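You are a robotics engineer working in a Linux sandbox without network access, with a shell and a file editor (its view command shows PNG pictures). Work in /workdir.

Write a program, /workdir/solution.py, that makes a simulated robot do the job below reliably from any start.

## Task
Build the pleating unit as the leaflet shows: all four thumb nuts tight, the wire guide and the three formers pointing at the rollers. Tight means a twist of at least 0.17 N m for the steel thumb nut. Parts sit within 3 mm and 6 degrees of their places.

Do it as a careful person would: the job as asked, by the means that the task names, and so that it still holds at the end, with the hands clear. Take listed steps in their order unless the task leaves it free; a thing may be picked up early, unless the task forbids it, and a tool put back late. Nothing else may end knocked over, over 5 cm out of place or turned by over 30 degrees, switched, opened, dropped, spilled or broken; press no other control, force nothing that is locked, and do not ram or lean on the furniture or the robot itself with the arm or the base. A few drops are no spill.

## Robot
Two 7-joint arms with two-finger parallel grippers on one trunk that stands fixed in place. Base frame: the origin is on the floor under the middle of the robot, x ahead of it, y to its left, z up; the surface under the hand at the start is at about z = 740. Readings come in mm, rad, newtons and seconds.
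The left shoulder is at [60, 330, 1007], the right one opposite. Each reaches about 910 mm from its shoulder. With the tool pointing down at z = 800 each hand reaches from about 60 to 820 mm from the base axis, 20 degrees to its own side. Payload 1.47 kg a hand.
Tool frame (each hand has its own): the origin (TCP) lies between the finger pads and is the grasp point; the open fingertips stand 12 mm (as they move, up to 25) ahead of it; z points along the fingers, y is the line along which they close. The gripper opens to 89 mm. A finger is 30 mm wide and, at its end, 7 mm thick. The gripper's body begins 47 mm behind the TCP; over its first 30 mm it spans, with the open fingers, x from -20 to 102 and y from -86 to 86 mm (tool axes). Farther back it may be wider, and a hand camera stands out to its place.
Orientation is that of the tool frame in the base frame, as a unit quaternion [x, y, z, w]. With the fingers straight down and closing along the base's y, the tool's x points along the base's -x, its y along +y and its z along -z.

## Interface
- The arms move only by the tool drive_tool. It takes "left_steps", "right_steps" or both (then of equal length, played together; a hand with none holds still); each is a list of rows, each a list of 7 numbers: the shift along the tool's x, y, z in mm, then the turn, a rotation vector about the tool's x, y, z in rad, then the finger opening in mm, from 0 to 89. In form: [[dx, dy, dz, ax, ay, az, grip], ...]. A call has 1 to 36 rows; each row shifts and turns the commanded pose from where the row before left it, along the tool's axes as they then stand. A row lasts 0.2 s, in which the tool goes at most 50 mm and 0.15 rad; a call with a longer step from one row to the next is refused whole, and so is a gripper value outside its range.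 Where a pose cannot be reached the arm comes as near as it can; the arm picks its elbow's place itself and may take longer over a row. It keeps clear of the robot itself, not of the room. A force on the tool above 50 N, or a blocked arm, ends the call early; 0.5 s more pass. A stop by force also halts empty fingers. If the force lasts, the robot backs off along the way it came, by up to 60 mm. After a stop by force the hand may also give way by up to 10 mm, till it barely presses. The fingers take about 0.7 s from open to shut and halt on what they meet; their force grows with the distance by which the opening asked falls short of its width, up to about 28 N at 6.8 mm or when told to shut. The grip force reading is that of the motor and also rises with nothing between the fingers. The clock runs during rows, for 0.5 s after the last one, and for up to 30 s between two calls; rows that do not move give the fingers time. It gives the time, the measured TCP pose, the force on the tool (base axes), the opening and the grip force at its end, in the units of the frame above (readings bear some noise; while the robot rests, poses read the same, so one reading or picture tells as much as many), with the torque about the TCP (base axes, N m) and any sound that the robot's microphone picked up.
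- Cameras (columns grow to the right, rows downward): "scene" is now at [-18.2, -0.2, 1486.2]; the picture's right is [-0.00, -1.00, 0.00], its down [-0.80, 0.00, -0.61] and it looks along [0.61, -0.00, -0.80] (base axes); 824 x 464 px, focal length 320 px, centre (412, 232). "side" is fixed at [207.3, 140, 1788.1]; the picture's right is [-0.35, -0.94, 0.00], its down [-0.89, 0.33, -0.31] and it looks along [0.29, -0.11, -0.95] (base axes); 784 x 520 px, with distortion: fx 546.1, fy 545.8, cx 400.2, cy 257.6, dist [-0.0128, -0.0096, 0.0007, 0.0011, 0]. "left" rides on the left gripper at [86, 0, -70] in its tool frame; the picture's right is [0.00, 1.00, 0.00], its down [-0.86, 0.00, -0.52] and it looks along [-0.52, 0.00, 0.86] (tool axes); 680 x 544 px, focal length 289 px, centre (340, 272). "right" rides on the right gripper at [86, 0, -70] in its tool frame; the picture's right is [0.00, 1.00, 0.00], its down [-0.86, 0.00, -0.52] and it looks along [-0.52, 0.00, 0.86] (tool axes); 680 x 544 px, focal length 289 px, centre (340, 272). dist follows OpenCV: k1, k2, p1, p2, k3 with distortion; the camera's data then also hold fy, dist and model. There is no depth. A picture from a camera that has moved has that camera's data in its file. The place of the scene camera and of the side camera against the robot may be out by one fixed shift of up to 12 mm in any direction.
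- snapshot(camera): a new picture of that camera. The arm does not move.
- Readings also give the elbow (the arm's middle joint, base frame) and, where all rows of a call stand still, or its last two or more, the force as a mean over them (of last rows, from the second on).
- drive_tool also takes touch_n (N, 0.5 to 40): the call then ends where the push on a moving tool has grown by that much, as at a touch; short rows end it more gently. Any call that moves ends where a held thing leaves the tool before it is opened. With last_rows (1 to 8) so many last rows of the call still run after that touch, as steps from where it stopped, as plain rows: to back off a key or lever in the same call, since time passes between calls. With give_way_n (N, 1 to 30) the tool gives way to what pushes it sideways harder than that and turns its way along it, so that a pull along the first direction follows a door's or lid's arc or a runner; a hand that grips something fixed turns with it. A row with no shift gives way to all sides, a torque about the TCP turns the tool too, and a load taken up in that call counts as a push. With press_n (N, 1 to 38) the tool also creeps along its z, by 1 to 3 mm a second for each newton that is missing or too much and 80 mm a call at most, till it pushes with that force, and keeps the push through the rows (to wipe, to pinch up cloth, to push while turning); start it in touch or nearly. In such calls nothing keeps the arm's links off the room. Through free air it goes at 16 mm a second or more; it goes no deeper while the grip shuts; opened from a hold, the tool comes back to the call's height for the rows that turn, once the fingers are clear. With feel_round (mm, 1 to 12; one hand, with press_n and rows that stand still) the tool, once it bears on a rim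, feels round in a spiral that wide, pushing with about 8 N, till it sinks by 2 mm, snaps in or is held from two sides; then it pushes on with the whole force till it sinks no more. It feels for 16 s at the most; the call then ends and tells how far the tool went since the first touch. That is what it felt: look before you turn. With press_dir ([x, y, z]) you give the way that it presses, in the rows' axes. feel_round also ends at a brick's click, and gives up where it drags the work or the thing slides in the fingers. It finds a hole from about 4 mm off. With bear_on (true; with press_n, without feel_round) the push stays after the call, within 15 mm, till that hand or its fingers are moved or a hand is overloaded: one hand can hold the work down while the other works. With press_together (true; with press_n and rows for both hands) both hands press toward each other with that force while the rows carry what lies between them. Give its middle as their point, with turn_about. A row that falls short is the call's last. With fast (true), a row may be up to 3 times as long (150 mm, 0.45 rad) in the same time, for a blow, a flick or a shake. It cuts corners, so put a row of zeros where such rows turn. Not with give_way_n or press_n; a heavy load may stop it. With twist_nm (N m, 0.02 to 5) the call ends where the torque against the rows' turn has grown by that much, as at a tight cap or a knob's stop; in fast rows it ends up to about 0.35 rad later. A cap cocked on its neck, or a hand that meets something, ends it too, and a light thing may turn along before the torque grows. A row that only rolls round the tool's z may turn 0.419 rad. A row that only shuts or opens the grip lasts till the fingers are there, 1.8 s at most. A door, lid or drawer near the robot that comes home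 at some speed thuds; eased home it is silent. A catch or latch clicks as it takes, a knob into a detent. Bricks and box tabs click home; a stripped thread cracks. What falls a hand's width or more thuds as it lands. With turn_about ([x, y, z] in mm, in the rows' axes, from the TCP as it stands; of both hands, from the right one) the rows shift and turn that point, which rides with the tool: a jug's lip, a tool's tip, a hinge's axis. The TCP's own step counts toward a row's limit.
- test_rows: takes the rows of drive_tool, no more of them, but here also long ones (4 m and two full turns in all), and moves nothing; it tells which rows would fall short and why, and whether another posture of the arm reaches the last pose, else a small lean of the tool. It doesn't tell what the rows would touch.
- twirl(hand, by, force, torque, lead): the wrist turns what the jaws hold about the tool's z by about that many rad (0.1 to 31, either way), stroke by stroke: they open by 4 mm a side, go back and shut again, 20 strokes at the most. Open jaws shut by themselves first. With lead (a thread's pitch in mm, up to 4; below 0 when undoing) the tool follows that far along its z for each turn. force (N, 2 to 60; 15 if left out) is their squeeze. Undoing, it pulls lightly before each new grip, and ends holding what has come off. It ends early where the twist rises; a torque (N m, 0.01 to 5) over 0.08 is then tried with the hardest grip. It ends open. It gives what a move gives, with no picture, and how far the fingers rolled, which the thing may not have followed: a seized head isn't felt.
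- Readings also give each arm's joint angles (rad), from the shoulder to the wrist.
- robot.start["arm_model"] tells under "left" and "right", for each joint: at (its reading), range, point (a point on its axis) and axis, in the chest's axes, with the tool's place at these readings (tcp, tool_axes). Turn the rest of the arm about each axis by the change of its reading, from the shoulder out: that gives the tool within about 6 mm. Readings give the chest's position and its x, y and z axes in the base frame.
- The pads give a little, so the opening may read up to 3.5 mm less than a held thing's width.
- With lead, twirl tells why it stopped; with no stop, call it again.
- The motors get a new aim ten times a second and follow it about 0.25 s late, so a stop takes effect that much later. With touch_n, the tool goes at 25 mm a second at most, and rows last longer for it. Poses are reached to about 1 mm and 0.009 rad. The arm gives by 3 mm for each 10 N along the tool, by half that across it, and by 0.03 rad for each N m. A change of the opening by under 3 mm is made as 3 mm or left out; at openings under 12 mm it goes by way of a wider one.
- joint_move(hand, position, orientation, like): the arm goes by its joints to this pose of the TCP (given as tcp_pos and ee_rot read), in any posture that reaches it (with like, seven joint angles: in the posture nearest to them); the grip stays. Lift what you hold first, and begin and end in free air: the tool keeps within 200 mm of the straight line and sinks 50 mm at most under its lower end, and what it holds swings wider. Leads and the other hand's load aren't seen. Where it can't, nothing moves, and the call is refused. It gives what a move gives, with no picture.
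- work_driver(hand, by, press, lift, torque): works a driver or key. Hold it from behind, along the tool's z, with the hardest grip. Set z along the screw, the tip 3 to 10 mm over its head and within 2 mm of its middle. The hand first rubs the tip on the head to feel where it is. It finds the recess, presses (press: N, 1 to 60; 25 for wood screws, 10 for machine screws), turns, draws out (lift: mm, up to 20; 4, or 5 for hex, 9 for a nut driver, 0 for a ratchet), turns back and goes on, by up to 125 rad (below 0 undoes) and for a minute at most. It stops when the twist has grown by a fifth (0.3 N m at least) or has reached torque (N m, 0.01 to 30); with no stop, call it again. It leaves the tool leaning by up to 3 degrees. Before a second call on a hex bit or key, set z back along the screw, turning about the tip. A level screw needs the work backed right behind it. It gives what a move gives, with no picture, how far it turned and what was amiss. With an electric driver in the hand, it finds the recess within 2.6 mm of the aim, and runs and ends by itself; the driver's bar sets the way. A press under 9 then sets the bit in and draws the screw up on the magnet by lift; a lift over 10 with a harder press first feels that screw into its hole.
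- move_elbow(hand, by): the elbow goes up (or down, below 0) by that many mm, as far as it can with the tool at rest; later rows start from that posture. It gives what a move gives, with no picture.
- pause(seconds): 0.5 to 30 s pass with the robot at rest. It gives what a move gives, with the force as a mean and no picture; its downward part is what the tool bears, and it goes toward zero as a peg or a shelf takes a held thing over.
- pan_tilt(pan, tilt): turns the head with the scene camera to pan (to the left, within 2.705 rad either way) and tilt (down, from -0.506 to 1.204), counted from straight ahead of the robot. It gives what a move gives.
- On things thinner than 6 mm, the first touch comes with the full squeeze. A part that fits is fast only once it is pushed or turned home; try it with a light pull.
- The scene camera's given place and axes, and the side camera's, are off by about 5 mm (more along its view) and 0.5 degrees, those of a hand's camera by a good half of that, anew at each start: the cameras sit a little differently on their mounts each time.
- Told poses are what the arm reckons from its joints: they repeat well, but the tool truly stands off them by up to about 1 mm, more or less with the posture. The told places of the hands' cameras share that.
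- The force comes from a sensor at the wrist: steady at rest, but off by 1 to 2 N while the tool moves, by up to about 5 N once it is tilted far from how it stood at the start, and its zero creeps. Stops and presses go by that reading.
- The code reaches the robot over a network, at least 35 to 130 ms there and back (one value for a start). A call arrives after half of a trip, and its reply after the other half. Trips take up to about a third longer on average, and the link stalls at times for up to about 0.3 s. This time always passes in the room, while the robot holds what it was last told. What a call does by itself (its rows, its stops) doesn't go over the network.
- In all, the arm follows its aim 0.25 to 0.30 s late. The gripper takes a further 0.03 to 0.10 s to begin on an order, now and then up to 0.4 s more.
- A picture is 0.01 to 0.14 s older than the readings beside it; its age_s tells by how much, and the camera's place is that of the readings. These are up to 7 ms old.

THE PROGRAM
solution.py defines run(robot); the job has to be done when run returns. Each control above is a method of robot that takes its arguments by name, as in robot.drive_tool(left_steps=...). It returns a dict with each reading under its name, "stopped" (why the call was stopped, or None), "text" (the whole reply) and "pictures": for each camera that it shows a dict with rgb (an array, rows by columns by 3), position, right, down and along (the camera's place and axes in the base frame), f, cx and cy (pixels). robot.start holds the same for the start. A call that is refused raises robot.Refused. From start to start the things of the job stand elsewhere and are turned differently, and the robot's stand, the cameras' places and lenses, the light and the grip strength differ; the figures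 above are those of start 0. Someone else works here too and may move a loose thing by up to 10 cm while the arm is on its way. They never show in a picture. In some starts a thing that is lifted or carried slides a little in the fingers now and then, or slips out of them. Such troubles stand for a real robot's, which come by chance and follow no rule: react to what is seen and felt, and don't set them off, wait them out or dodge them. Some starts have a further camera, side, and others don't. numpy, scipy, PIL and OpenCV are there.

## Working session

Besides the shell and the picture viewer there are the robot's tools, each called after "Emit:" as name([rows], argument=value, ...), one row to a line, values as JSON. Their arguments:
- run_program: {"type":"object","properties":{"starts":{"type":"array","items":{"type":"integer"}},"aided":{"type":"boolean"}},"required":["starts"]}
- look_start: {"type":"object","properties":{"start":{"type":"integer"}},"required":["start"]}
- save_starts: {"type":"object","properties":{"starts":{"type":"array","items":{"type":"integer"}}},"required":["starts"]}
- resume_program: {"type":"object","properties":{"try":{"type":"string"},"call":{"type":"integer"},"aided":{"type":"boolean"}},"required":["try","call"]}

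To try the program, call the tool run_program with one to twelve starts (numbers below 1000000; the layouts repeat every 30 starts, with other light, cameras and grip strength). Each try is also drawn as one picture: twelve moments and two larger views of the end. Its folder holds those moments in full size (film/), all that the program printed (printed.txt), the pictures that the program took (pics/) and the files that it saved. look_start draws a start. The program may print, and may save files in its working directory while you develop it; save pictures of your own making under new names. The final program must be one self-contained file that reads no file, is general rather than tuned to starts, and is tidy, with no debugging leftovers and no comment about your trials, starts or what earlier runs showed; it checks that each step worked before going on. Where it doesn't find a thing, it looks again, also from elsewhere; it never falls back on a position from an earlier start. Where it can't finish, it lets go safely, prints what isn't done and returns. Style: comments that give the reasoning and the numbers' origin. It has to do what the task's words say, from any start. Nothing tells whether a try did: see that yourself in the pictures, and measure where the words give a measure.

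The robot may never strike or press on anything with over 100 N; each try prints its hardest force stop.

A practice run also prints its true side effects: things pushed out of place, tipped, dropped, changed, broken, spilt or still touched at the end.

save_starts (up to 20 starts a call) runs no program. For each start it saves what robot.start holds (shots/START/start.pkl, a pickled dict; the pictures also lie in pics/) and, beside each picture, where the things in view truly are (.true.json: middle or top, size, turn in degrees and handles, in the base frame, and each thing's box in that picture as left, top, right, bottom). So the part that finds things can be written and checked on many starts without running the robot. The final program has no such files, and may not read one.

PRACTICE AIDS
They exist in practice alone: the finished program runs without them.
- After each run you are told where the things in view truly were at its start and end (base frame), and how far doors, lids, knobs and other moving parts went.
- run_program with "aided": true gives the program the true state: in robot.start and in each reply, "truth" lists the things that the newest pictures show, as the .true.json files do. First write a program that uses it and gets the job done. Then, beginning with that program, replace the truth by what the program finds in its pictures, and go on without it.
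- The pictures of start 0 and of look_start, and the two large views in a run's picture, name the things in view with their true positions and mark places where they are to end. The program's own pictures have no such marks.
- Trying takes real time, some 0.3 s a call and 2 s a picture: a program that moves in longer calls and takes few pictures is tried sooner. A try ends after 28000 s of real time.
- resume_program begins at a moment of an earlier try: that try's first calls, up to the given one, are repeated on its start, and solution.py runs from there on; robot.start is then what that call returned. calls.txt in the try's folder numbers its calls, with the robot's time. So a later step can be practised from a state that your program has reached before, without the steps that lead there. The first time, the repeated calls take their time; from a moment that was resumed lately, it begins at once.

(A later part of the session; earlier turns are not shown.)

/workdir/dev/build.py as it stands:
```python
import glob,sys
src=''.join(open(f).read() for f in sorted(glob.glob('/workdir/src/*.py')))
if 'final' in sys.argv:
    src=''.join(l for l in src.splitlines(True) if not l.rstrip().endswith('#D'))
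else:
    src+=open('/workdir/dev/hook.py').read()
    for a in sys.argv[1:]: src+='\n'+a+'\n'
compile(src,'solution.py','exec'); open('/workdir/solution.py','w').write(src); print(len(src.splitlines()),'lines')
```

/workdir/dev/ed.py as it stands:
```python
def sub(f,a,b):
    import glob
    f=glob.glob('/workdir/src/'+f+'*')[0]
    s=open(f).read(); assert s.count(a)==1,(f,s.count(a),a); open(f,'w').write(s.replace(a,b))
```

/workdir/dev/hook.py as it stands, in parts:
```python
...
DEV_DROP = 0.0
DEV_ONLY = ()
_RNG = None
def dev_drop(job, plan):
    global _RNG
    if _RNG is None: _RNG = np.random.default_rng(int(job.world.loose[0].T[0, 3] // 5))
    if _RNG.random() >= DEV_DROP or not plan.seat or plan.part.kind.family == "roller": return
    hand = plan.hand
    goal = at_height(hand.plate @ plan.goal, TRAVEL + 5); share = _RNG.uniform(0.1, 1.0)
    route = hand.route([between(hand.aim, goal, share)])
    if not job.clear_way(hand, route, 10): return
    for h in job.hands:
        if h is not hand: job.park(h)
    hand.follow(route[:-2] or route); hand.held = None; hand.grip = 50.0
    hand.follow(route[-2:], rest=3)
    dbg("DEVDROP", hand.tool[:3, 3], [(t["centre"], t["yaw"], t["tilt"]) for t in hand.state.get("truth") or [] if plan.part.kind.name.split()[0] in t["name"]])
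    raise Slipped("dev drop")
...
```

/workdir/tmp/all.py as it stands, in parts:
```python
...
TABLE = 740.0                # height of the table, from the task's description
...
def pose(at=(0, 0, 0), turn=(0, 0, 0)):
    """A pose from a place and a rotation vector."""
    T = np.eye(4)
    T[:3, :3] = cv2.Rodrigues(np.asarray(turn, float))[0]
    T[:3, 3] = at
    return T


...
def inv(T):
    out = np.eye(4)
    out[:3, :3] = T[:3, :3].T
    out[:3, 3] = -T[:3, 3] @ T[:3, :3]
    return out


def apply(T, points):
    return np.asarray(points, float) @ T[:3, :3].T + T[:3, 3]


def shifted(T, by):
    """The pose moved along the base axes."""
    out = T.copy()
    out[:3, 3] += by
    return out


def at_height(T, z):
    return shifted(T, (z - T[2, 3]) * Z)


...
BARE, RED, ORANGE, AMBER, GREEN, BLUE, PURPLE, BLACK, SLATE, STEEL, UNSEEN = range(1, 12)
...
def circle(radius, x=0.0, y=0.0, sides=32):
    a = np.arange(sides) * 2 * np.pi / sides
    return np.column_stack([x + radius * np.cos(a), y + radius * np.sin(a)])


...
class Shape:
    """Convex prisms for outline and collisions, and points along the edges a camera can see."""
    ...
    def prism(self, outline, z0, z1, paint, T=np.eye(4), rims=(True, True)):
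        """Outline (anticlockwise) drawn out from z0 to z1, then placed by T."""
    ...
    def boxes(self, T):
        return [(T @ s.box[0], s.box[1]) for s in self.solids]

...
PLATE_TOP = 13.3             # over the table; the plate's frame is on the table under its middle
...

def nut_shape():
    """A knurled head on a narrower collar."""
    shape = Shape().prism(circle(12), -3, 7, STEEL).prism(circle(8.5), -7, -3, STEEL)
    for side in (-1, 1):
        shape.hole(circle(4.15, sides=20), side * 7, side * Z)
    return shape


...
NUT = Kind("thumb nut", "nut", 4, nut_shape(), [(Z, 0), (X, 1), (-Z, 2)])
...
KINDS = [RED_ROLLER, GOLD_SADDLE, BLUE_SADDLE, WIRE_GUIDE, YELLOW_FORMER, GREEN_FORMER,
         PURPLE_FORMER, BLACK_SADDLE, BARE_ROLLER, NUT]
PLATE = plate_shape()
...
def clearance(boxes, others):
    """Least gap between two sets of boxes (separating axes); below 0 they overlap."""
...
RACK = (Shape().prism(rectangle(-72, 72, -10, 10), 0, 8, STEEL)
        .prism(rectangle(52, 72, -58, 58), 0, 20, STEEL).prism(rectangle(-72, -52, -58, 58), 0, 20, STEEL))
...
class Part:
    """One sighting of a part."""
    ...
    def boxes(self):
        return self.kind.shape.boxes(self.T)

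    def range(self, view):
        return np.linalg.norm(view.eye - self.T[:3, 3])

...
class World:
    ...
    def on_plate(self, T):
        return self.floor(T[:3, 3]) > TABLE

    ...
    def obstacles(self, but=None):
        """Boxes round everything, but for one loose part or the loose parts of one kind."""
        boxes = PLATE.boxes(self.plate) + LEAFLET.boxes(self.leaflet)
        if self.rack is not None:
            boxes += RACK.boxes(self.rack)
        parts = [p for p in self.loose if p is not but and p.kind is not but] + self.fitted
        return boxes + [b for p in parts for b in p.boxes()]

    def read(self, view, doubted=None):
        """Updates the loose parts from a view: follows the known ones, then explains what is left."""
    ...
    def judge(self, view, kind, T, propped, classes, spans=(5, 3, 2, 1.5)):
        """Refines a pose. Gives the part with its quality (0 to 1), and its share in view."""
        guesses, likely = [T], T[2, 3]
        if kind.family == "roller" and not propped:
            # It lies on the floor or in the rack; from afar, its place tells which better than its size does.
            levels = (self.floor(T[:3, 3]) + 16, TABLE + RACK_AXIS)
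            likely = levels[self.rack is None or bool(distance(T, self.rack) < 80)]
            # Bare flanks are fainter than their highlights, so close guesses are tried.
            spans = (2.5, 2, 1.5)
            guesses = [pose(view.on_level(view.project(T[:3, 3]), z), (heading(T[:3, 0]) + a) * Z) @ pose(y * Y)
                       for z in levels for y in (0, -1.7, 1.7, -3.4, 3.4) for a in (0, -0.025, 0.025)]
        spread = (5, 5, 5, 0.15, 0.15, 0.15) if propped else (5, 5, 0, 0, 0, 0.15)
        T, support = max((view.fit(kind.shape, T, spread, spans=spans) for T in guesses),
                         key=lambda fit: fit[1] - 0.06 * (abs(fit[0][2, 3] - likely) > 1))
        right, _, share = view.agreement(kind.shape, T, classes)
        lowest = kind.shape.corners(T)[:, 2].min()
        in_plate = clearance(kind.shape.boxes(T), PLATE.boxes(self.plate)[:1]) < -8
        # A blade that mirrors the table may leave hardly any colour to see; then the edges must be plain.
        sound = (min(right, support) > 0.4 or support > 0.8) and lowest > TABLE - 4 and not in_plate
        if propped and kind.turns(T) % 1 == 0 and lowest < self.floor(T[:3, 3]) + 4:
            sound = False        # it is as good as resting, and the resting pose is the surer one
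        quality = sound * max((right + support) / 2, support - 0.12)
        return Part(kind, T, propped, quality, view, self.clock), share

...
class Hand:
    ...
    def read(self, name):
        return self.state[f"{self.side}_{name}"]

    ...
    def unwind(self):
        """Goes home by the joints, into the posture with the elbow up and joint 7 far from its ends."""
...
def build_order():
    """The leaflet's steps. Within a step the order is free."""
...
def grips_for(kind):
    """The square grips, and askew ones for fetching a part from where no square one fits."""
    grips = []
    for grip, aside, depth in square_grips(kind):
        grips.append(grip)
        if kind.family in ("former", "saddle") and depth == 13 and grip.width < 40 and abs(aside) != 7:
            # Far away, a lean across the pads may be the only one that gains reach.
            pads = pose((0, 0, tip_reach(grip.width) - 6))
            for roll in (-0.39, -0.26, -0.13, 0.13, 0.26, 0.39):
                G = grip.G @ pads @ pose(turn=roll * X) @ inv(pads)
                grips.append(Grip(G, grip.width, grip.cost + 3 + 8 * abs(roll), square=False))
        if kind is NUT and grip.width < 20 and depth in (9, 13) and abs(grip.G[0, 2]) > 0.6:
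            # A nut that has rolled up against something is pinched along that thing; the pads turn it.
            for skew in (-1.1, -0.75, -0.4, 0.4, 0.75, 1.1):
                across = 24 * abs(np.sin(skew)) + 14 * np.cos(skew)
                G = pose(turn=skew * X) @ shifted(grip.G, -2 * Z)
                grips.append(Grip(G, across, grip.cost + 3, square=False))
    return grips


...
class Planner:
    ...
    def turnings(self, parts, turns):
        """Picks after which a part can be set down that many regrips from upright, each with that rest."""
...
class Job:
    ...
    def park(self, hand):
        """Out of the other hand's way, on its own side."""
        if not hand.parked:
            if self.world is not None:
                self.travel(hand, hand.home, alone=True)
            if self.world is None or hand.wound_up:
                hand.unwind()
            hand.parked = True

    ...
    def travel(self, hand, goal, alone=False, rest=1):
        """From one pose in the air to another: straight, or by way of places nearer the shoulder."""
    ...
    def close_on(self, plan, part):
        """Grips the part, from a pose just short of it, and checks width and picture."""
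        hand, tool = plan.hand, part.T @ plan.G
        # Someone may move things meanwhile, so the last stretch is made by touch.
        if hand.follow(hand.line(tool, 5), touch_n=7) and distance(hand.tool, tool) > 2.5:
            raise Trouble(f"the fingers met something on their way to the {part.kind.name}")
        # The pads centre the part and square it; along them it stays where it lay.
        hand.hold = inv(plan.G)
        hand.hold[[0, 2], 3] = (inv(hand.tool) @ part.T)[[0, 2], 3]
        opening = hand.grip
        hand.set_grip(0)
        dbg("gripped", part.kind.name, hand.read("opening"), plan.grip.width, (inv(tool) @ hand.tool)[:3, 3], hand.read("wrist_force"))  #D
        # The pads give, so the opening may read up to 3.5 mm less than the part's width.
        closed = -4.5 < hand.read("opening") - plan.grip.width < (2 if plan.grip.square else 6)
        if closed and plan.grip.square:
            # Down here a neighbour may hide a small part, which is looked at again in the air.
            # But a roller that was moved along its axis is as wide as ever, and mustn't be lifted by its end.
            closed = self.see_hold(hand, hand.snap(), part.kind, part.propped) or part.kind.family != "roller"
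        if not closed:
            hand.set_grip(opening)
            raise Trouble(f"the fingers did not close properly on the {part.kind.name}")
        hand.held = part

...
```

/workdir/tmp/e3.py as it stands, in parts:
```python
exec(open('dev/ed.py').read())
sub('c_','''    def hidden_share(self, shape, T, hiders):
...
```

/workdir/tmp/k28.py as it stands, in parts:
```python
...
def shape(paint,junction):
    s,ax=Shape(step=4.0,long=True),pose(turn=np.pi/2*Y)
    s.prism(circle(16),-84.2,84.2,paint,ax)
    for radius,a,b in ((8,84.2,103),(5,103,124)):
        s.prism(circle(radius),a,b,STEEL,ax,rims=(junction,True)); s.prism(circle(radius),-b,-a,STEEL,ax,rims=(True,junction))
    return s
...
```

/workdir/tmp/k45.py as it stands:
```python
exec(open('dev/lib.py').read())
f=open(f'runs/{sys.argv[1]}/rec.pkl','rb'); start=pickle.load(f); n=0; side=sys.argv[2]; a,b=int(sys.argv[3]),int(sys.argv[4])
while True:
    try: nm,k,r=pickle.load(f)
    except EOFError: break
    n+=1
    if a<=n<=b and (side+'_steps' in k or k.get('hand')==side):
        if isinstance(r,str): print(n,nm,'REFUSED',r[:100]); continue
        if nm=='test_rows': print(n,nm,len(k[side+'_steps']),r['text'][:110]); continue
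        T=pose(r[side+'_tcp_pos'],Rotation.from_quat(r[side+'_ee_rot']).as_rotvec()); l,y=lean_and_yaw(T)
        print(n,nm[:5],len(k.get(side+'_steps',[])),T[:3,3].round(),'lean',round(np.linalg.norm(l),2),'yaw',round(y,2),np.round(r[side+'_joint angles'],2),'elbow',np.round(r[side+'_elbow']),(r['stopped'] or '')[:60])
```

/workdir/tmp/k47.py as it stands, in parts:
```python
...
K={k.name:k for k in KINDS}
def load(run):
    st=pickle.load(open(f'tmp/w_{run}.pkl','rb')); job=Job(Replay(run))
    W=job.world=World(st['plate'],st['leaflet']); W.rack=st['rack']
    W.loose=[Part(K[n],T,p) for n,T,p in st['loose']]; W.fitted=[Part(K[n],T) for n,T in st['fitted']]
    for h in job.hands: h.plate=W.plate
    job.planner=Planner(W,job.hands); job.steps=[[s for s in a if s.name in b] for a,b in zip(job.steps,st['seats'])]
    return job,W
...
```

```bash
cd /workdir && python - <<'E'
exec(open('dev/ed.py').read())
sub('b_','''def nut_shape():''','''NUT_WIDTH, NUT_HEIGHT = 24.0, 14.0


def nut_shape():''')
sub('b_','''Shape().prism(circle(12), -3, 7, STEEL)''','''Shape().prism(circle(NUT_WIDTH / 2), -3, 7, STEEL)''')
sub('f_','''                across = 24 * abs(np.sin(skew)) + 14 * np.cos(skew)
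                G = pose(turn=skew * X) @ shifted(grip.G, -2 * Z)
''','''                across = NUT_WIDTH * abs(np.sin(skew)) + NUT_HEIGHT * np.cos(skew)
                G = pose(turn=skew * X) @ at_height(grip.G, 0)
''')
sub('f_','''kind is NUT and grip.width < 20 and''','''kind is NUT and grip.width == NUT_HEIGHT and''')
sub('g_','''        closed = -4.5 < hand.read("opening") - plan.grip.width < (2 if plan.grip.square else 6)
''','''        least = NUT_HEIGHT if part.kind is NUT and not plan.grip.square else plan.grip.width
        closed = least - 4.5 < hand.read("opening") < plan.grip.width + (2 if plan.grip.square else 6)
''')
sub('g_','''            if self.world is not None:
                self.travel(hand, hand.home, alone=True)
            if self.world is None or hand.wound_up:
                hand.unwind()
''','''            # With the elbow this low, rows could swing the forearm onto the table.
            by_joints = self.world is None or hand.read("elbow")[2] < TABLE + 260
            if not by_joints:
                self.travel(hand, hand.home, alone=True)
            if by_joints or hand.wound_up:
                hand.unwind()
''')
E
cat > tmp/k48.py <<'E'
import sys; A=sys.argv[1:]; sys.argv=sys.argv[:1]
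exec(open('tmp/k47.py').read())
print({k.name:len(grips_for(k)) for k in KINDS})
run=A[0]; job,W=load(run); kind=K[A[1]]
order=[s for st in build_order() for s in st]; i0=[s.kind for s in order].index(kind)
W.fitted=[Part(s.kind,W.plate@s.T) for s in order[:i0]]
W.loose=[p for p in W.loose if p.kind is not NUT and p.kind is not kind and not any(f.kind is p.kind for f in W.fitted)]
rng=np.random.default_rng(2); res={}
for i in range(int(A[2])):
    where=['edge','plate','far'][i%3]
    while True:
        r=rng.integers(len(kind.rests)); R=pose(turn=rng.uniform(0,6.28)*Z)@kind.rests[r]
        if where=='far': at=np.array([rng.uniform(720,850),W.plate[1,3]+rng.uniform(-450,450),TABLE])
        elif where=='plate': at=apply(W.plate,(rng.uniform(-66,66),rng.uniform(-120,120),PLATE_TOP+.6))
        else: at=apply(W.plate,(rng.uniform(-130,130),rng.uniform(-180,180),0))
        T=shifted(R,at); c=clearance(kind.shape.boxes(T),W.obstacles())
        if where=='edge' and (W.on_plate(T) or c>8): continue
        if c>0: break
    part=Part(kind,T); W.loose.append(part); t=time.time()
    ok=any(next(job.planner.turnings([part],k),None) for k in (2,1,0)); W.loose.pop()
    res.setdefault(where,[]).append((ok,time.time()-t))
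    if not ok: print(where,apply(inv(W.plate),at).round(),at.round(),'up',T[2,:3],'y',T[:3,1])
for k,v in res.items(): v=np.array(v); print(k,len(v),v[:,0].mean().round(2),'tmax',v[:,1].max().round(1))
E
export OMP_NUM_THREADS=1 OPENBLAS_NUM_THREADS=1; time (python tmp/k48.py 022_start100 "yellow former" 75 > /tmp/o1.txt & python tmp/k48.py 022_start106 "blue saddle" 75 > /tmp/o2.txt; wait); cat /tmp/o1.txt /tmp/o2.txt
```

```text
{'red roller': 480, 'gold saddle': 15840, 'blue saddle': 15840, 'orange wire guide': 12384, 'yellow former': 12384, 'green former': 12384, 'purple former': 12384, 'black saddle': 15840, 'bare roller': 480, 'thumb nut': 9940}
plate [-20. -31.  14.] [583.  69. 754.] up [0. 1. 0.] y [ 0. -0.  1.]
plate [66. 58. 14.] [668. 159. 754.] up [1. 0. 0.] y [ 1.   -0.08  0.  ]
plate [-15. -21.  14.] [588.  80. 754.] up [-1.  0.  0.] y [ 0.92 -0.39  0.  ]
plate [ 60. -23.  14.] [663.  77. 754.] up [-1.  0.  0.] y [0.56 0.83 0.  ]
plate [ -18. -113.   14.] [584. -13. 754.] up [1. 0. 0.] y [0.88 0.47 0.  ]
edge 25 1.0 tmax 3.5
plate 25 0.8 tmax 8.4
far 25 1.0 tmax 0.3
{'red roller': 480, 'gold saddle': 15840, 'blue saddle': 15840, 'orange wire guide': 12384, 'yellow former': 12384, 'green former': 12384, 'purple former': 12384, 'black saddle': 15840, 'bare roller': 480, 'thumb nut': 9940}
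far [130. 143.   0.] [783. 194. 740.] up [1. 0. 0.] y [0.49 0.87 0.  ]
edge [106. -69.   0.] [759. -18. 740.] up [1. 0. 0.] y [-0.6 -0.8  0. ]
edge 25 0.96 tmax 4.4
plate 25 1.0 tmax 5.2
far 25 0.96 tmax 1.8
real	1m22.611s
user	2m10.559s
sys	0m0.281s
```

```bash
cd /workdir && python - <<'E'
exec(open('dev/ed.py').read())
sub('d_','''        in_plate = clearance(kind.shape.boxes(T), PLATE.boxes(self.plate)[:1]) < -8
''','''        solid = PLATE.boxes(self.plate)[:1]
        if kind is NUT and self.rack is not None:    # the rack is steel too, and its ends resemble a nut
            solid += RACK.boxes(self.rack)
        sunk = clearance(kind.shape.boxes(T), solid) < -8
''')
sub('d_','''lowest > TABLE - 4 and not in_plate''','''lowest > TABLE - 4 and not sunk''')
s=open('dev/hook.py').read()
s=s.replace('''or plan.part.kind.family == "roller": return''','''or plan.part.kind.family not in DEV_DROPS: return''').replace('DEV_ONLY = ()\n','DEV_ONLY = ()\nDEV_DROPS = ("saddle", "nut", "former")\n')
open('dev/hook.py','w').write(s)
E
python dev/build.py "def _run(robot):
    job=Job(robot); h=job.hands[1]; print(h.read('elbow'),h.tool[:3,3]); h.unwind(); print(h.read('elbow'),h.tool[:3,3],h.read('joint angles'))"; sed -n 150,156p runs/022_start117/calls.txt | cut -c1-150
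```

```text
2189 lines
150 275.5 s drive_tool
151 276.4 s drive_tool
152 276.5 s snapshot
153 277.9 s test_rows
154 279.4 s drive_tool
155 280.3 s drive_tool
156 281.1 s drive_tool
```

Emit:
resume_program(try="022_start117", call=152, aided=true)

```text
start 117: the program ran to its end; ended at 284 s after 3 calls; force stops 0; side effects: none; picture: runs/023_start117/film.png
truly, at the start (base frame, mm): gold saddle middle [780.0, 4.0, 751.0], turned -22.0 degrees; gold saddle middle [409.0, -220.0, 751.0], turned -55.0 degrees; bare metal roller middle [676.0, 386.0, 764.0], turned -121.0 degrees; black saddle middle [514.0, 16.0, 756.0], turned 49.0 degrees; black saddle middle [668.0, -424.0, 756.0], turned 73.0 degrees; red rubber roller middle [846.0, 402.0, 756.0], turned 88.0 degrees; blue saddle middle [501.0, 281.0, 748.0], turned -136.0 degrees; blue saddle middle [525.0, -344.0, 748.0], turned 80.0 degrees; orange wire guide middle [740.0, -308.0, 761.0], turned 11.0 degrees; yellow pleat former middle [677.0, -134.0, 758.0], turned 94.0 degrees; green pleat former middle [746.0, -370.0, 756.0], turned 92.0 degrees; purple pleat former middle [783.0, -92.0, 755.0], turned -111.0 degrees; steel thumb nut middle [564.0, -162.0, 747.0], turned -88.0 degrees; steel thumb nut middle [662.0, -217.0, 747.0], turned 19.0 degrees; steel thumb nut middle [583.0, -210.0, 747.0], turned 176.0 degrees; steel thumb nut middle [520.0, -259.0, 747.0], turned 41.0 degrees
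truly, at the end (base frame, mm): gold saddle middle [443.0, 170.0, 751.0], turned -120.0 degrees; gold saddle middle [688.0, -62.0, 765.0], turned -90.0 degrees; bare metal roller middle [676.0, 386.0, 764.0], turned -121.0 degrees; black saddle middle [514.0, 16.0, 756.0], turned 49.0 degrees; black saddle middle [668.0, -424.0, 756.0], turned 73.0 degrees; red rubber roller middle [846.0, 402.0, 756.0], turned 88.0 degrees; blue saddle middle [501.0, 281.0, 748.0], turned -136.0 degrees; blue saddle middle [525.0, -344.0, 748.0], turned 80.0 degrees; orange wire guide middle [740.0, -308.0, 761.0], turned 11.0 degrees; yellow pleat former middle [677.0, -134.0, 758.0], turned 94.0 degrees; green pleat former middle [746.0, -370.0, 756.0], turned 92.0 degrees; purple pleat former middle [783.0, -92.0, 755.0], turned -111.0 degrees; steel thumb nut middle [564.0, -162.0, 747.0], turned -88.0 degrees; steel thumb nut middle [662.0, -217.0, 747.0], turned 19.0 degrees; steel thumb nut middle [583.0, -210.0, 747.0], turned 176.0 degrees; steel thumb nut middle [520.0, -259.0, 747.0], turned 41.0 degrees
[264.1, -545.0, 977.9] [363.5  34.6 822.9]
[-41.0, -297.9, 1285.1] [ 360.1 -439.8 1009.8] [-0.321, -0.543, -0.026, 2.417, -0.01, 1.267, -1.909]
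```

```bash
cd /workdir && cat runs/023_start117/log.txt; python tmp/k45.py 023_start117 right 0 10; python dev/build.py "SKIP_TWIRL=True" "DEV_DROP=0.45" "DEV_DROPS=('nut',)"
```

```text
[3 t=284] cpu 0.01
1 test_rows 5 every row is in reach
2 drive 5 [364.  35. 960.] lean 1.18 yaw -2.09 [-1.04  1.4   1.64  2.68 -2.49  0.62  1.21] elbow [ 251. -552. 1060.] 
3 joint 0 [ 360. -440. 1010.] lean 0.0 yaw -1.57 [-0.32 -0.54 -0.03  2.42 -0.01  1.27 -1.91] elbow [ -41. -298. 1285.] 
2192 lines
```

Emit:
run_program(starts=[100,106,121,123,128,131,137,142], aided=true)

```text
start 100: the program ran to its end; ended at 1348 s after 800 calls; force stops 0; side effects: none; picture: runs/024_start100/film.png
truly, at the start (base frame, mm): gold saddle middle [418.0, 25.0, 751.0], turned 34.0 degrees; gold saddle middle [519.0, -163.0, 751.0], turned -11.0 degrees; bare metal roller middle [481.0, 392.0, 756.0], turned -52.0 degrees; black saddle middle [365.0, 184.0, 756.0], turned -125.0 degrees; black saddle middle [438.0, -94.0, 756.0], turned -118.0 degrees; red rubber roller middle [687.0, 439.0, 764.0], turned -83.0 degrees; blue saddle middle [732.0, 262.0, 748.0], turned -33.0 degrees; blue saddle middle [391.0, -322.0, 748.0], turned 137.0 degrees; orange wire guide middle [694.0, -234.0, 761.0], turned -103.0 degrees; yellow pleat former middle [758.0, -5.0, 758.0], turned 159.0 degrees; green pleat former middle [780.0, -276.0, 756.0], turned -127.0 degrees; purple pleat former middle [735.0, -161.0, 755.0], turned 95.0 degrees; steel thumb nut middle [552.0, -81.0, 747.0], turned -70.0 degrees; steel thumb nut middle [615.0, -133.0, 747.0], turned 150.0 degrees; steel thumb nut middle [587.0, -247.0, 747.0], turned -74.0 degrees; steel thumb nut middle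 [641.0, -303.0, 747.0], turned -123.0 degrees
truly, at the end (base frame, mm): gold saddle middle [638.0, -12.0, 765.0], turned -90.0 degrees; gold saddle middle [638.0, 213.0, 765.0], turned 90.0 degrees; bare metal roller middle [638.0, 100.0, 775.0], turned -90.0 degrees; black saddle middle [639.0, 213.0, 792.0], turned -90.0 degrees; black saddle middle [639.0, -12.0, 792.0], turned -90.0 degrees; red rubber roller middle [639.0, 101.0, 808.0], turned 90.0 degrees; blue saddle middle [639.0, 212.0, 816.0], turned -90.0 degrees; blue saddle middle [638.0, -12.0, 816.0], turned 90.0 degrees; orange wire guide middle [571.0, 166.0, 775.0], turned -90.0 degrees; yellow pleat former middle [571.0, 122.0, 772.0], turned -90.0 degrees; green pleat former middle [571.0, 78.0, 770.0], turned -90.0 degrees; purple pleat former middle [570.0, 35.0, 769.0], turned -90.0 degrees; steel thumb nut middle [612.0, 212.0, 839.0], turned -23.0 degrees; steel thumb nut middle [664.0, 212.0, 839.0], turned 61.0 degrees; steel thumb nut middle [612.0, -12.0, 839.0], turned -46.0 degrees; steel thumb nut middle [664.0, -12.0, 839.0], turned 174.0 degrees

start 106: the program ran to its end; ended at 8206 s after 5438 calls; force stops 0; side effects: pleat nut2 on the floor; pleat nut3 on the floor; picture: runs/024_start106/film.png
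truly, at the start (base frame, mm): gold saddle middle [511.0, 119.0, 751.0], turned 133.0 degrees; gold saddle middle [411.0, -92.0, 751.0], turned -134.0 degrees; bare metal roller middle [674.0, 381.0, 764.0], turned -93.0 degrees; black saddle middle [505.0, 390.0, 756.0], turned 8.0 degrees; black saddle middle [782.0, -393.0, 756.0], turned -162.0 degrees; red rubber roller middle [742.0, 378.0, 764.0], turned -93.0 degrees; blue saddle middle [819.0, 331.0, 748.0], turned -126.0 degrees; blue saddle middle [787.0, -46.0, 748.0], turned -8.0 degrees; orange wire guide middle [643.0, -199.0, 761.0], turned -51.0 degrees; yellow pleat former middle [617.0, -135.0, 758.0], turned -78.0 degrees; green pleat former middle [816.0, -294.0, 756.0], turned 4.0 degrees; purple pleat former middle [753.0, -216.0, 755.0], turned -87.0 degrees; steel thumb nut middle [424.0, -25.0, 747.0], turned -168.0 degrees; steel thumb nut middle [508.0, -116.0, 747.0], turned 137.0 degrees; steel thumb nut middle [566.0, -259.0, 747.0], turned -70.0 degrees; steel thumb nut middle [567.0, -349.0, 747.0], turned -61.0 degrees
truly, at the end (base frame, mm): gold saddle middle [688.0, -62.0, 765.0], turned 91.0 degrees; gold saddle middle [687.0, 162.0, 765.0], turned -90.0 degrees; bare metal roller middle [688.0, 50.0, 775.0], turned 90.0 degrees; black saddle middle [688.0, 163.0, 792.0], turned 90.0 degrees; black saddle middle [689.0, -62.0, 792.0], turned -90.0 degrees; red rubber roller middle [688.0, 52.0, 808.0], turned 90.0 degrees; blue saddle middle [688.0, 163.0, 816.0], turned -90.0 degrees; blue saddle middle [688.0, -62.0, 816.0], turned -90.0 degrees; orange wire guide middle [643.0, -199.0, 761.0], turned -51.0 degrees; yellow pleat former middle [588.0, -129.0, 758.0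], turned -70.0 degrees; green pleat former middle [816.0, -294.0, 756.0], turned 4.0 degrees; purple pleat former middle [753.0, -216.0, 755.0], turned -87.0 degrees; steel thumb nut middle [662.0, 162.0, 839.0], turned -127.0 degrees; steel thumb nut middle [623.0, 664.0, 751.0], turned -97.0 degrees; steel thumb nut middle [-971.0, -335.0, 12.0], turned 49.0 degrees; steel thumb nut middle [-3543.0, -1544.0, 12.0], turned -166.0 degrees
Not finished: the near right thumb nut could not be fitted. Not fitted: near right thumb nut, far left thumb nut, far right thumb nut, purple former, green former, yellow former, orange wire guide.

start 121: the program ran to its end; ended at 1587 s after 900 calls; force stops 0; side effects: none; picture: runs/024_start121/film.png
truly, at the start (base frame, mm): gold saddle middle [459.0, 315.0, 751.0], turned 48.0 degrees; gold saddle middle [357.0, -177.0, 751.0], turned 21.0 degrees; bare metal roller middle [685.0, 320.0, 764.0], turned -66.0 degrees; black saddle middle [389.0, 58.0, 756.0], turned 90.0 degrees; black saddle middle [420.0, -253.0, 756.0], turned 24.0 degrees; red rubber roller middle [747.0, 347.0, 764.0], turned -66.0 degrees; blue saddle middle [561.0, 186.0, 748.0], turned -111.0 degrees; blue saddle middle [670.0, -196.0, 748.0], turned 137.0 degrees; orange wire guide middle [740.0, -325.0, 761.0], turned 73.0 degrees; yellow pleat former middle [730.0, -106.0, 758.0], turned 27.0 degrees; green pleat former middle [634.0, -352.0, 756.0], turned -21.0 degrees; purple pleat former middle [773.0, -265.0, 755.0], turned -95.0 degrees; steel thumb nut middle [594.0, -174.0, 747.0], turned -169.0 degrees; steel thumb nut middle [474.0, -131.0, 747.0], turned -32.0 degrees; steel thumb nut middle [550.0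, -254.0, 747.0], turned 69.0 degrees; steel thumb nut middle [543.0, -409.0, 747.0], turned 161.0 degrees
truly, at the end (base frame, mm): gold saddle middle [637.0, 112.0, 765.0], turned 90.0 degrees; gold saddle middle [637.0, -112.0, 765.0], turned -90.0 degrees; bare metal roller middle [638.0, 1.0, 775.0], turned -90.0 degrees; black saddle middle [637.0, 113.0, 792.0], turned 90.0 degrees; black saddle middle [638.0, -112.0, 792.0], turned 90.0 degrees; red rubber roller middle [637.0, 1.0, 808.0], turned -90.0 degrees; blue saddle middle [637.0, 112.0, 816.0], turned -90.0 degrees; blue saddle middle [637.0, -112.0, 816.0], turned 90.0 degrees; orange wire guide middle [570.0, 66.0, 775.0], turned -90.0 degrees; yellow pleat former middle [570.0, 22.0, 772.0], turned -90.0 degrees; green pleat former middle [571.0, -22.0, 770.0], turned -90.0 degrees; purple pleat former middle [571.0, -66.0, 769.0], turned -90.0 degrees; steel thumb nut middle [612.0, 112.0, 839.0], turned -101.0 degrees; steel thumb nut middle [612.0, -112.0, 839.0], turned -58.0 degrees; steel thumb nut middle [664.0, -112.0, 839.0], turned 56.0 degrees; steel thumb nut middle [664.0, 112.0, 839.0], turned -45.0 degrees

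start 123: the program ran to its end; ended at 2790 s after 1157 calls; force stops 0; side effects: none; picture: runs/024_start123/film.png
truly, at the start (base frame, mm): gold saddle middle [594.0, 380.0, 751.0], turned -23.0 degrees; gold saddle middle [629.0, -291.0, 751.0], turned 98.0 degrees; bare metal roller middle [680.0, 457.0, 764.0], turned -78.0 degrees; black saddle middle [493.0, 445.0, 756.0], turned -140.0 degrees; black saddle middle [369.0, 28.0, 756.0], turned 47.0 degrees; red rubber roller middle [746.0, 472.0, 764.0], turned -78.0 degrees; blue saddle middle [441.0, 233.0, 748.0], turned -5.0 degrees; blue saddle middle [432.0, -77.0, 748.0], turned -114.0 degrees; orange wire guide middle [698.0, -171.0, 761.0], turned -88.0 degrees; yellow pleat former middle [610.0, -100.0, 758.0], turned 80.0 degrees; green pleat former middle [586.0, -161.0, 756.0], turned -75.0 degrees; purple pleat former middle [695.0, -102.0, 755.0], turned -107.0 degrees; steel thumb nut middle [487.0, 32.0, 747.0], turned 21.0 degrees; steel thumb nut middle [604.0, -43.0, 747.0], turned -54.0 degrees; steel thumb nut middle [523.0, -48.0, 747.0], turned 162.0 degrees; steel thumb nut middle [498.0, -211.0, 747.0], turned -179.0 degrees
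truly, at the end (base frame, mm): gold saddle middle [637.0, 263.0, 765.0], turned -90.0 degrees; gold saddle middle [637.0, 38.0, 765.0], turned 90.0 degrees; bare metal roller middle [638.0, 151.0, 775.0], turned 90.0 degrees; black saddle middle [638.0, 37.0, 792.0], turned -90.0 degrees; black saddle middle [638.0, 263.0, 792.0], turned 90.0 degrees; red rubber roller middle [638.0, 151.0, 808.0], turned -90.0 degrees; blue saddle middle [638.0, 262.0, 816.0], turned 90.0 degrees; blue saddle middle [638.0, 38.0, 816.0], turned 90.0 degrees; orange wire guide middle [698.0, -171.0, 761.0], turned -88.0 degrees; yellow pleat former middle [610.0, -104.0, 758.0], turned 90.0 degrees; green pleat former middle [586.0, -161.0, 756.0], turned -75.0 degrees; purple pleat former middle [695.0, -102.0, 755.0], turned -107.0 degrees; steel thumb nut middle [664.0, 38.0, 839.0], turned -59.0 degrees; steel thumb nut middle [612.0, 38.0, 839.0], turned -79.0 degrees; steel thumb nut middle [611.0, 262.0, 839.0], turned -163.0 degrees; steel thumb nut middle [608.0, 186.0, 761.0], turned -179.0 degrees
Not finished: the far left thumb nut could not be fitted. Not fitted: far left thumb nut, purple former, green former, yellow former, orange wire guide.

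start 128: the program ran to its end; ended at 1284 s after 746 calls; force stops 0; side effects: none; picture: runs/024_start128/film.png
truly, at the start (base frame, mm): gold saddle middle [429.0, 414.0, 751.0], turned 107.0 degrees; gold saddle middle [509.0, -185.0, 751.0], turned 64.0 degrees; bare metal roller middle [647.0, 380.0, 764.0], turned -85.0 degrees; black saddle middle [794.0, 403.0, 756.0], turned 162.0 degrees; black saddle middle [402.0, 157.0, 756.0], turned -158.0 degrees; red rubber roller middle [715.0, 386.0, 764.0], turned -85.0 degrees; blue saddle middle [510.0, 292.0, 748.0], turned -97.0 degrees; blue saddle middle [382.0, -265.0, 748.0], turned 11.0 degrees; orange wire guide middle [691.0, -300.0, 761.0], turned -124.0 degrees; yellow pleat former middle [701.0, -150.0, 758.0], turned -98.0 degrees; green pleat former middle [807.0, -296.0, 756.0], turned -3.0 degrees; purple pleat former middle [675.0, -220.0, 755.0], turned -103.0 degrees; steel thumb nut middle [489.0, -43.0, 747.0], turned -163.0 degrees; steel thumb nut middle [594.0, -166.0, 747.0], turned 76.0 degrees; steel thumb nut middle [510.0, -288.0, 747.0], turned 57.0 degrees; steel thumb nut middle [604.0, -221.0, 747.0], turned -103.0 degrees
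truly, at the end (base frame, mm): gold saddle middle [637.0, 163.0, 765.0], turned 90.0 degrees; gold saddle middle [638.0, -62.0, 765.0], turned 90.0 degrees; bare metal roller middle [638.0, 50.0, 775.0], turned 90.0 degrees; black saddle middle [639.0, -62.0, 792.0], turned 90.0 degrees; black saddle middle [638.0, 163.0, 792.0], turned -90.0 degrees; red rubber roller middle [639.0, 51.0, 808.0], turned -90.0 degrees; blue saddle middle [639.0, 162.0, 816.0], turned -90.0 degrees; blue saddle middle [639.0, -62.0, 816.0], turned 90.0 degrees; orange wire guide middle [571.0, 116.0, 775.0], turned -90.0 degrees; yellow pleat former middle [571.0, 72.0, 772.0], turned -90.0 degrees; green pleat former middle [571.0, 28.0, 770.0], turned -90.0 degrees; purple pleat former middle [570.0, -16.0, 769.0], turned -90.0 degrees; steel thumb nut middle [664.0, 162.0, 839.0], turned 14.0 degrees; steel thumb nut middle [664.0, -62.0, 839.0], turned 64.0 degrees; steel thumb nut middle [612.0, -62.0, 839.0], turned 54.0 degrees; steel thumb nut middle [612.0, 162.0, 839.0], turned -18.0 degrees

start 131: the program ran to its end; ended at 1122 s after 615 calls; force stops 0; side effects: none; picture: runs/024_start131/film.png
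truly, at the start (base frame, mm): gold saddle middle [752.0, 227.0, 751.0], turned -101.0 degrees; gold saddle middle [876.0, -187.0, 751.0], turned 142.0 degrees; bare metal roller middle [649.0, 425.0, 764.0], turned -97.0 degrees; black saddle middle [566.0, 446.0, 756.0], turned 95.0 degrees; black saddle middle [516.0, -99.0, 756.0], turned -77.0 degrees; red rubber roller middle [716.0, 417.0, 764.0], turned -97.0 degrees; blue saddle middle [444.0, 315.0, 748.0], turned -48.0 degrees; blue saddle middle [452.0, -7.0, 748.0], turned 170.0 degrees; orange wire guide middle [664.0, -191.0, 761.0], turned 97.0 degrees; yellow pleat former middle [741.0, 20.0, 758.0], turned -105.0 degrees; green pleat former middle [542.0, -307.0, 756.0], turned 44.0 degrees; purple pleat former middle [723.0, -109.0, 755.0], turned 55.0 degrees; steel thumb nut middle [593.0, -78.0, 747.0], turned -92.0 degrees; steel thumb nut middle [639.0, -112.0, 747.0], turned 118.0 degrees; steel thumb nut middle [471.0, -167.0, 747.0], turned 83.0 degrees; steel thumb nut middle [537.0, -230.0, 747.0], turned 43.0 degrees
truly, at the end (base frame, mm): gold saddle middle [638.0, 212.0, 765.0], turned -90.0 degrees; gold saddle middle [638.0, -12.0, 765.0], turned -90.0 degrees; bare metal roller middle [638.0, 101.0, 775.0], turned 90.0 degrees; black saddle middle [638.0, 212.0, 792.0], turned 90.0 degrees; black saddle middle [638.0, -11.0, 792.0], turned -90.0 degrees; red rubber roller middle [638.0, 101.0, 808.0], turned 90.0 degrees; blue saddle middle [638.0, 212.0, 816.0], turned -90.0 degrees; blue saddle middle [638.0, -12.0, 816.0], turned 90.0 degrees; orange wire guide middle [571.0, 165.0, 775.0], turned -90.0 degrees; yellow pleat former middle [571.0, 122.0, 772.0], turned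 -90.0 degrees; green pleat former middle [571.0, 78.0, 770.0], turned -90.0 degrees; purple pleat former middle [571.0, 34.0, 769.0], turned -90.0 degrees; steel thumb nut middle [664.0, 212.0, 839.0], turned -34.0 degrees; steel thumb nut middle [664.0, -12.0, 839.0], turned -176.0 degrees; steel thumb nut middle [612.0, 212.0, 839.0], turned 32.0 degrees; steel thumb nut middle [612.0, -12.0, 839.0], turned 28.0 degrees

start 137: the program ran to its end; ended at 883 s after 556 calls; force stops 0; side effects: none; picture: runs/024_start137/film.png
truly, at the start (base frame, mm): gold saddle middle [755.0, 122.0, 751.0], turned 148.0 degrees; gold saddle middle [450.0, 111.0, 751.0], turned -71.0 degrees; bare metal roller middle [678.0, 392.0, 764.0], turned -111.0 degrees; black saddle middle [547.0, 356.0, 756.0], turned -4.0 degrees; black saddle middle [500.0, -323.0, 756.0], turned 174.0 degrees; red rubber roller middle [741.0, 368.0, 764.0], turned -111.0 degrees; blue saddle middle [332.0, 379.0, 748.0], turned 75.0 degrees; blue saddle middle [446.0, -149.0, 748.0], turned -108.0 degrees; orange wire guide middle [574.0, -200.0, 761.0], turned 93.0 degrees; yellow pleat former middle [734.0, -64.0, 758.0], turned -128.0 degrees; green pleat former middle [801.0, -241.0, 756.0], turned 100.0 degrees; purple pleat former middle [684.0, -141.0, 755.0], turned 150.0 degrees; steel thumb nut middle [714.0, 10.0, 747.0], turned 13.0 degrees; steel thumb nut middle [628.0, -79.0, 747.0], turned -106.0 degrees; steel thumb nut middle [561.0, -95.0, 747.0], turned 35.0 degrees; steel thumb nut middle [561.0, -252.0, 747.0], turned 37.0 degrees
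truly, at the end (base frame, mm): gold saddle middle [637.0, 212.0, 765.0], turned 90.0 degrees; gold saddle middle [637.0, -12.0, 765.0], turned -90.0 degrees; bare metal roller middle [637.0, 101.0, 775.0], turned 90.0 degrees; black saddle middle [638.0, 212.0, 792.0], turned -90.0 degrees; black saddle middle [638.0, -12.0, 792.0], turned 90.0 degrees; red rubber roller middle [638.0, 101.0, 808.0], turned 90.0 degrees; blue saddle middle [637.0, 212.0, 816.0], turned 90.0 degrees; blue saddle middle [637.0, -11.0, 816.0], turned -90.0 degrees; orange wire guide middle [570.0, 166.0, 775.0], turned -90.0 degrees; yellow pleat former middle [570.0, 122.0, 772.0], turned -90.0 degrees; green pleat former middle [570.0, 78.0, 770.0], turned -90.0 degrees; purple pleat former middle [571.0, 34.0, 769.0], turned -90.0 degrees; steel thumb nut middle [663.0, -12.0, 839.0], turned -29.0 degrees; steel thumb nut middle [663.0, 212.0, 839.0], turned -47.0 degrees; steel thumb nut middle [611.0, 212.0, 839.0], turned 78.0 degrees; steel thumb nut middle [611.0, -12.0, 839.0], turned 37.0 degrees

start 142: the program ran to its end; ended at 1193 s after 707 calls; force stops 0; side effects: none; picture: runs/024_start142/film.png
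truly, at the start (base frame, mm): gold saddle middle [370.0, 26.0, 751.0], turned 98.0 degrees; gold saddle middle [783.0, -423.0, 751.0], turned -88.0 degrees; bare metal roller middle [644.0, 341.0, 764.0], turned -84.0 degrees; black saddle middle [820.0, 314.0, 756.0], turned -177.0 degrees; black saddle middle [835.0, -332.0, 756.0], turned -166.0 degrees; red rubber roller middle [711.0, 349.0, 764.0], turned -84.0 degrees; blue saddle middle [510.0, 411.0, 748.0], turned 152.0 degrees; blue saddle middle [449.0, 62.0, 748.0], turned 152.0 degrees; orange wire guide middle [756.0, -317.0, 761.0], turned -96.0 degrees; yellow pleat former middle [594.0, -208.0, 758.0], turned 65.0 degrees; green pleat former middle [587.0, -382.0, 756.0], turned -52.0 degrees; purple pleat former middle [716.0, -241.0, 755.0], turned -123.0 degrees; steel thumb nut middle [425.0, -186.0, 747.0], turned -93.0 degrees; steel thumb nut middle [552.0, -279.0, 747.0], turned -169.0 degrees; steel thumb nut middle [493.0, -235.0, 747.0], turned 34.0 degrees; steel thumb nut middle [542.0, -465.0, 747.0], turned -110.0 degrees
truly, at the end (base frame, mm): gold saddle middle [638.0, -111.0, 765.0], turned 90.0 degrees; gold saddle middle [637.0, 113.0, 765.0], turned -90.0 degrees; bare metal roller middle [638.0, 0.0, 775.0], turned -90.0 degrees; black saddle middle [637.0, 112.0, 792.0], turned 90.0 degrees; black saddle middle [639.0, -112.0, 792.0], turned -90.0 degrees; red rubber roller middle [638.0, 0.0, 808.0], turned -90.0 degrees; blue saddle middle [637.0, 113.0, 816.0], turned 89.0 degrees; blue saddle middle [639.0, -112.0, 816.0], turned 90.0 degrees; orange wire guide middle [571.0, 67.0, 775.0], turned -90.0 degrees; yellow pleat former middle [571.0, 23.0, 772.0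], turned -90.0 degrees; green pleat former middle [571.0, -21.0, 770.0], turned -89.0 degrees; purple pleat former middle [571.0, -65.0, 769.0], turned -89.0 degrees; steel thumb nut middle [664.0, 112.0, 839.0], turned -38.0 degrees; steel thumb nut middle [664.0, -112.0, 839.0], turned -172.0 degrees; steel thumb nut middle [612.0, 112.0, 839.0], turned 18.0 degrees; steel thumb nut middle [612.0, -112.0, 839.0], turned -94.0 degrees
```

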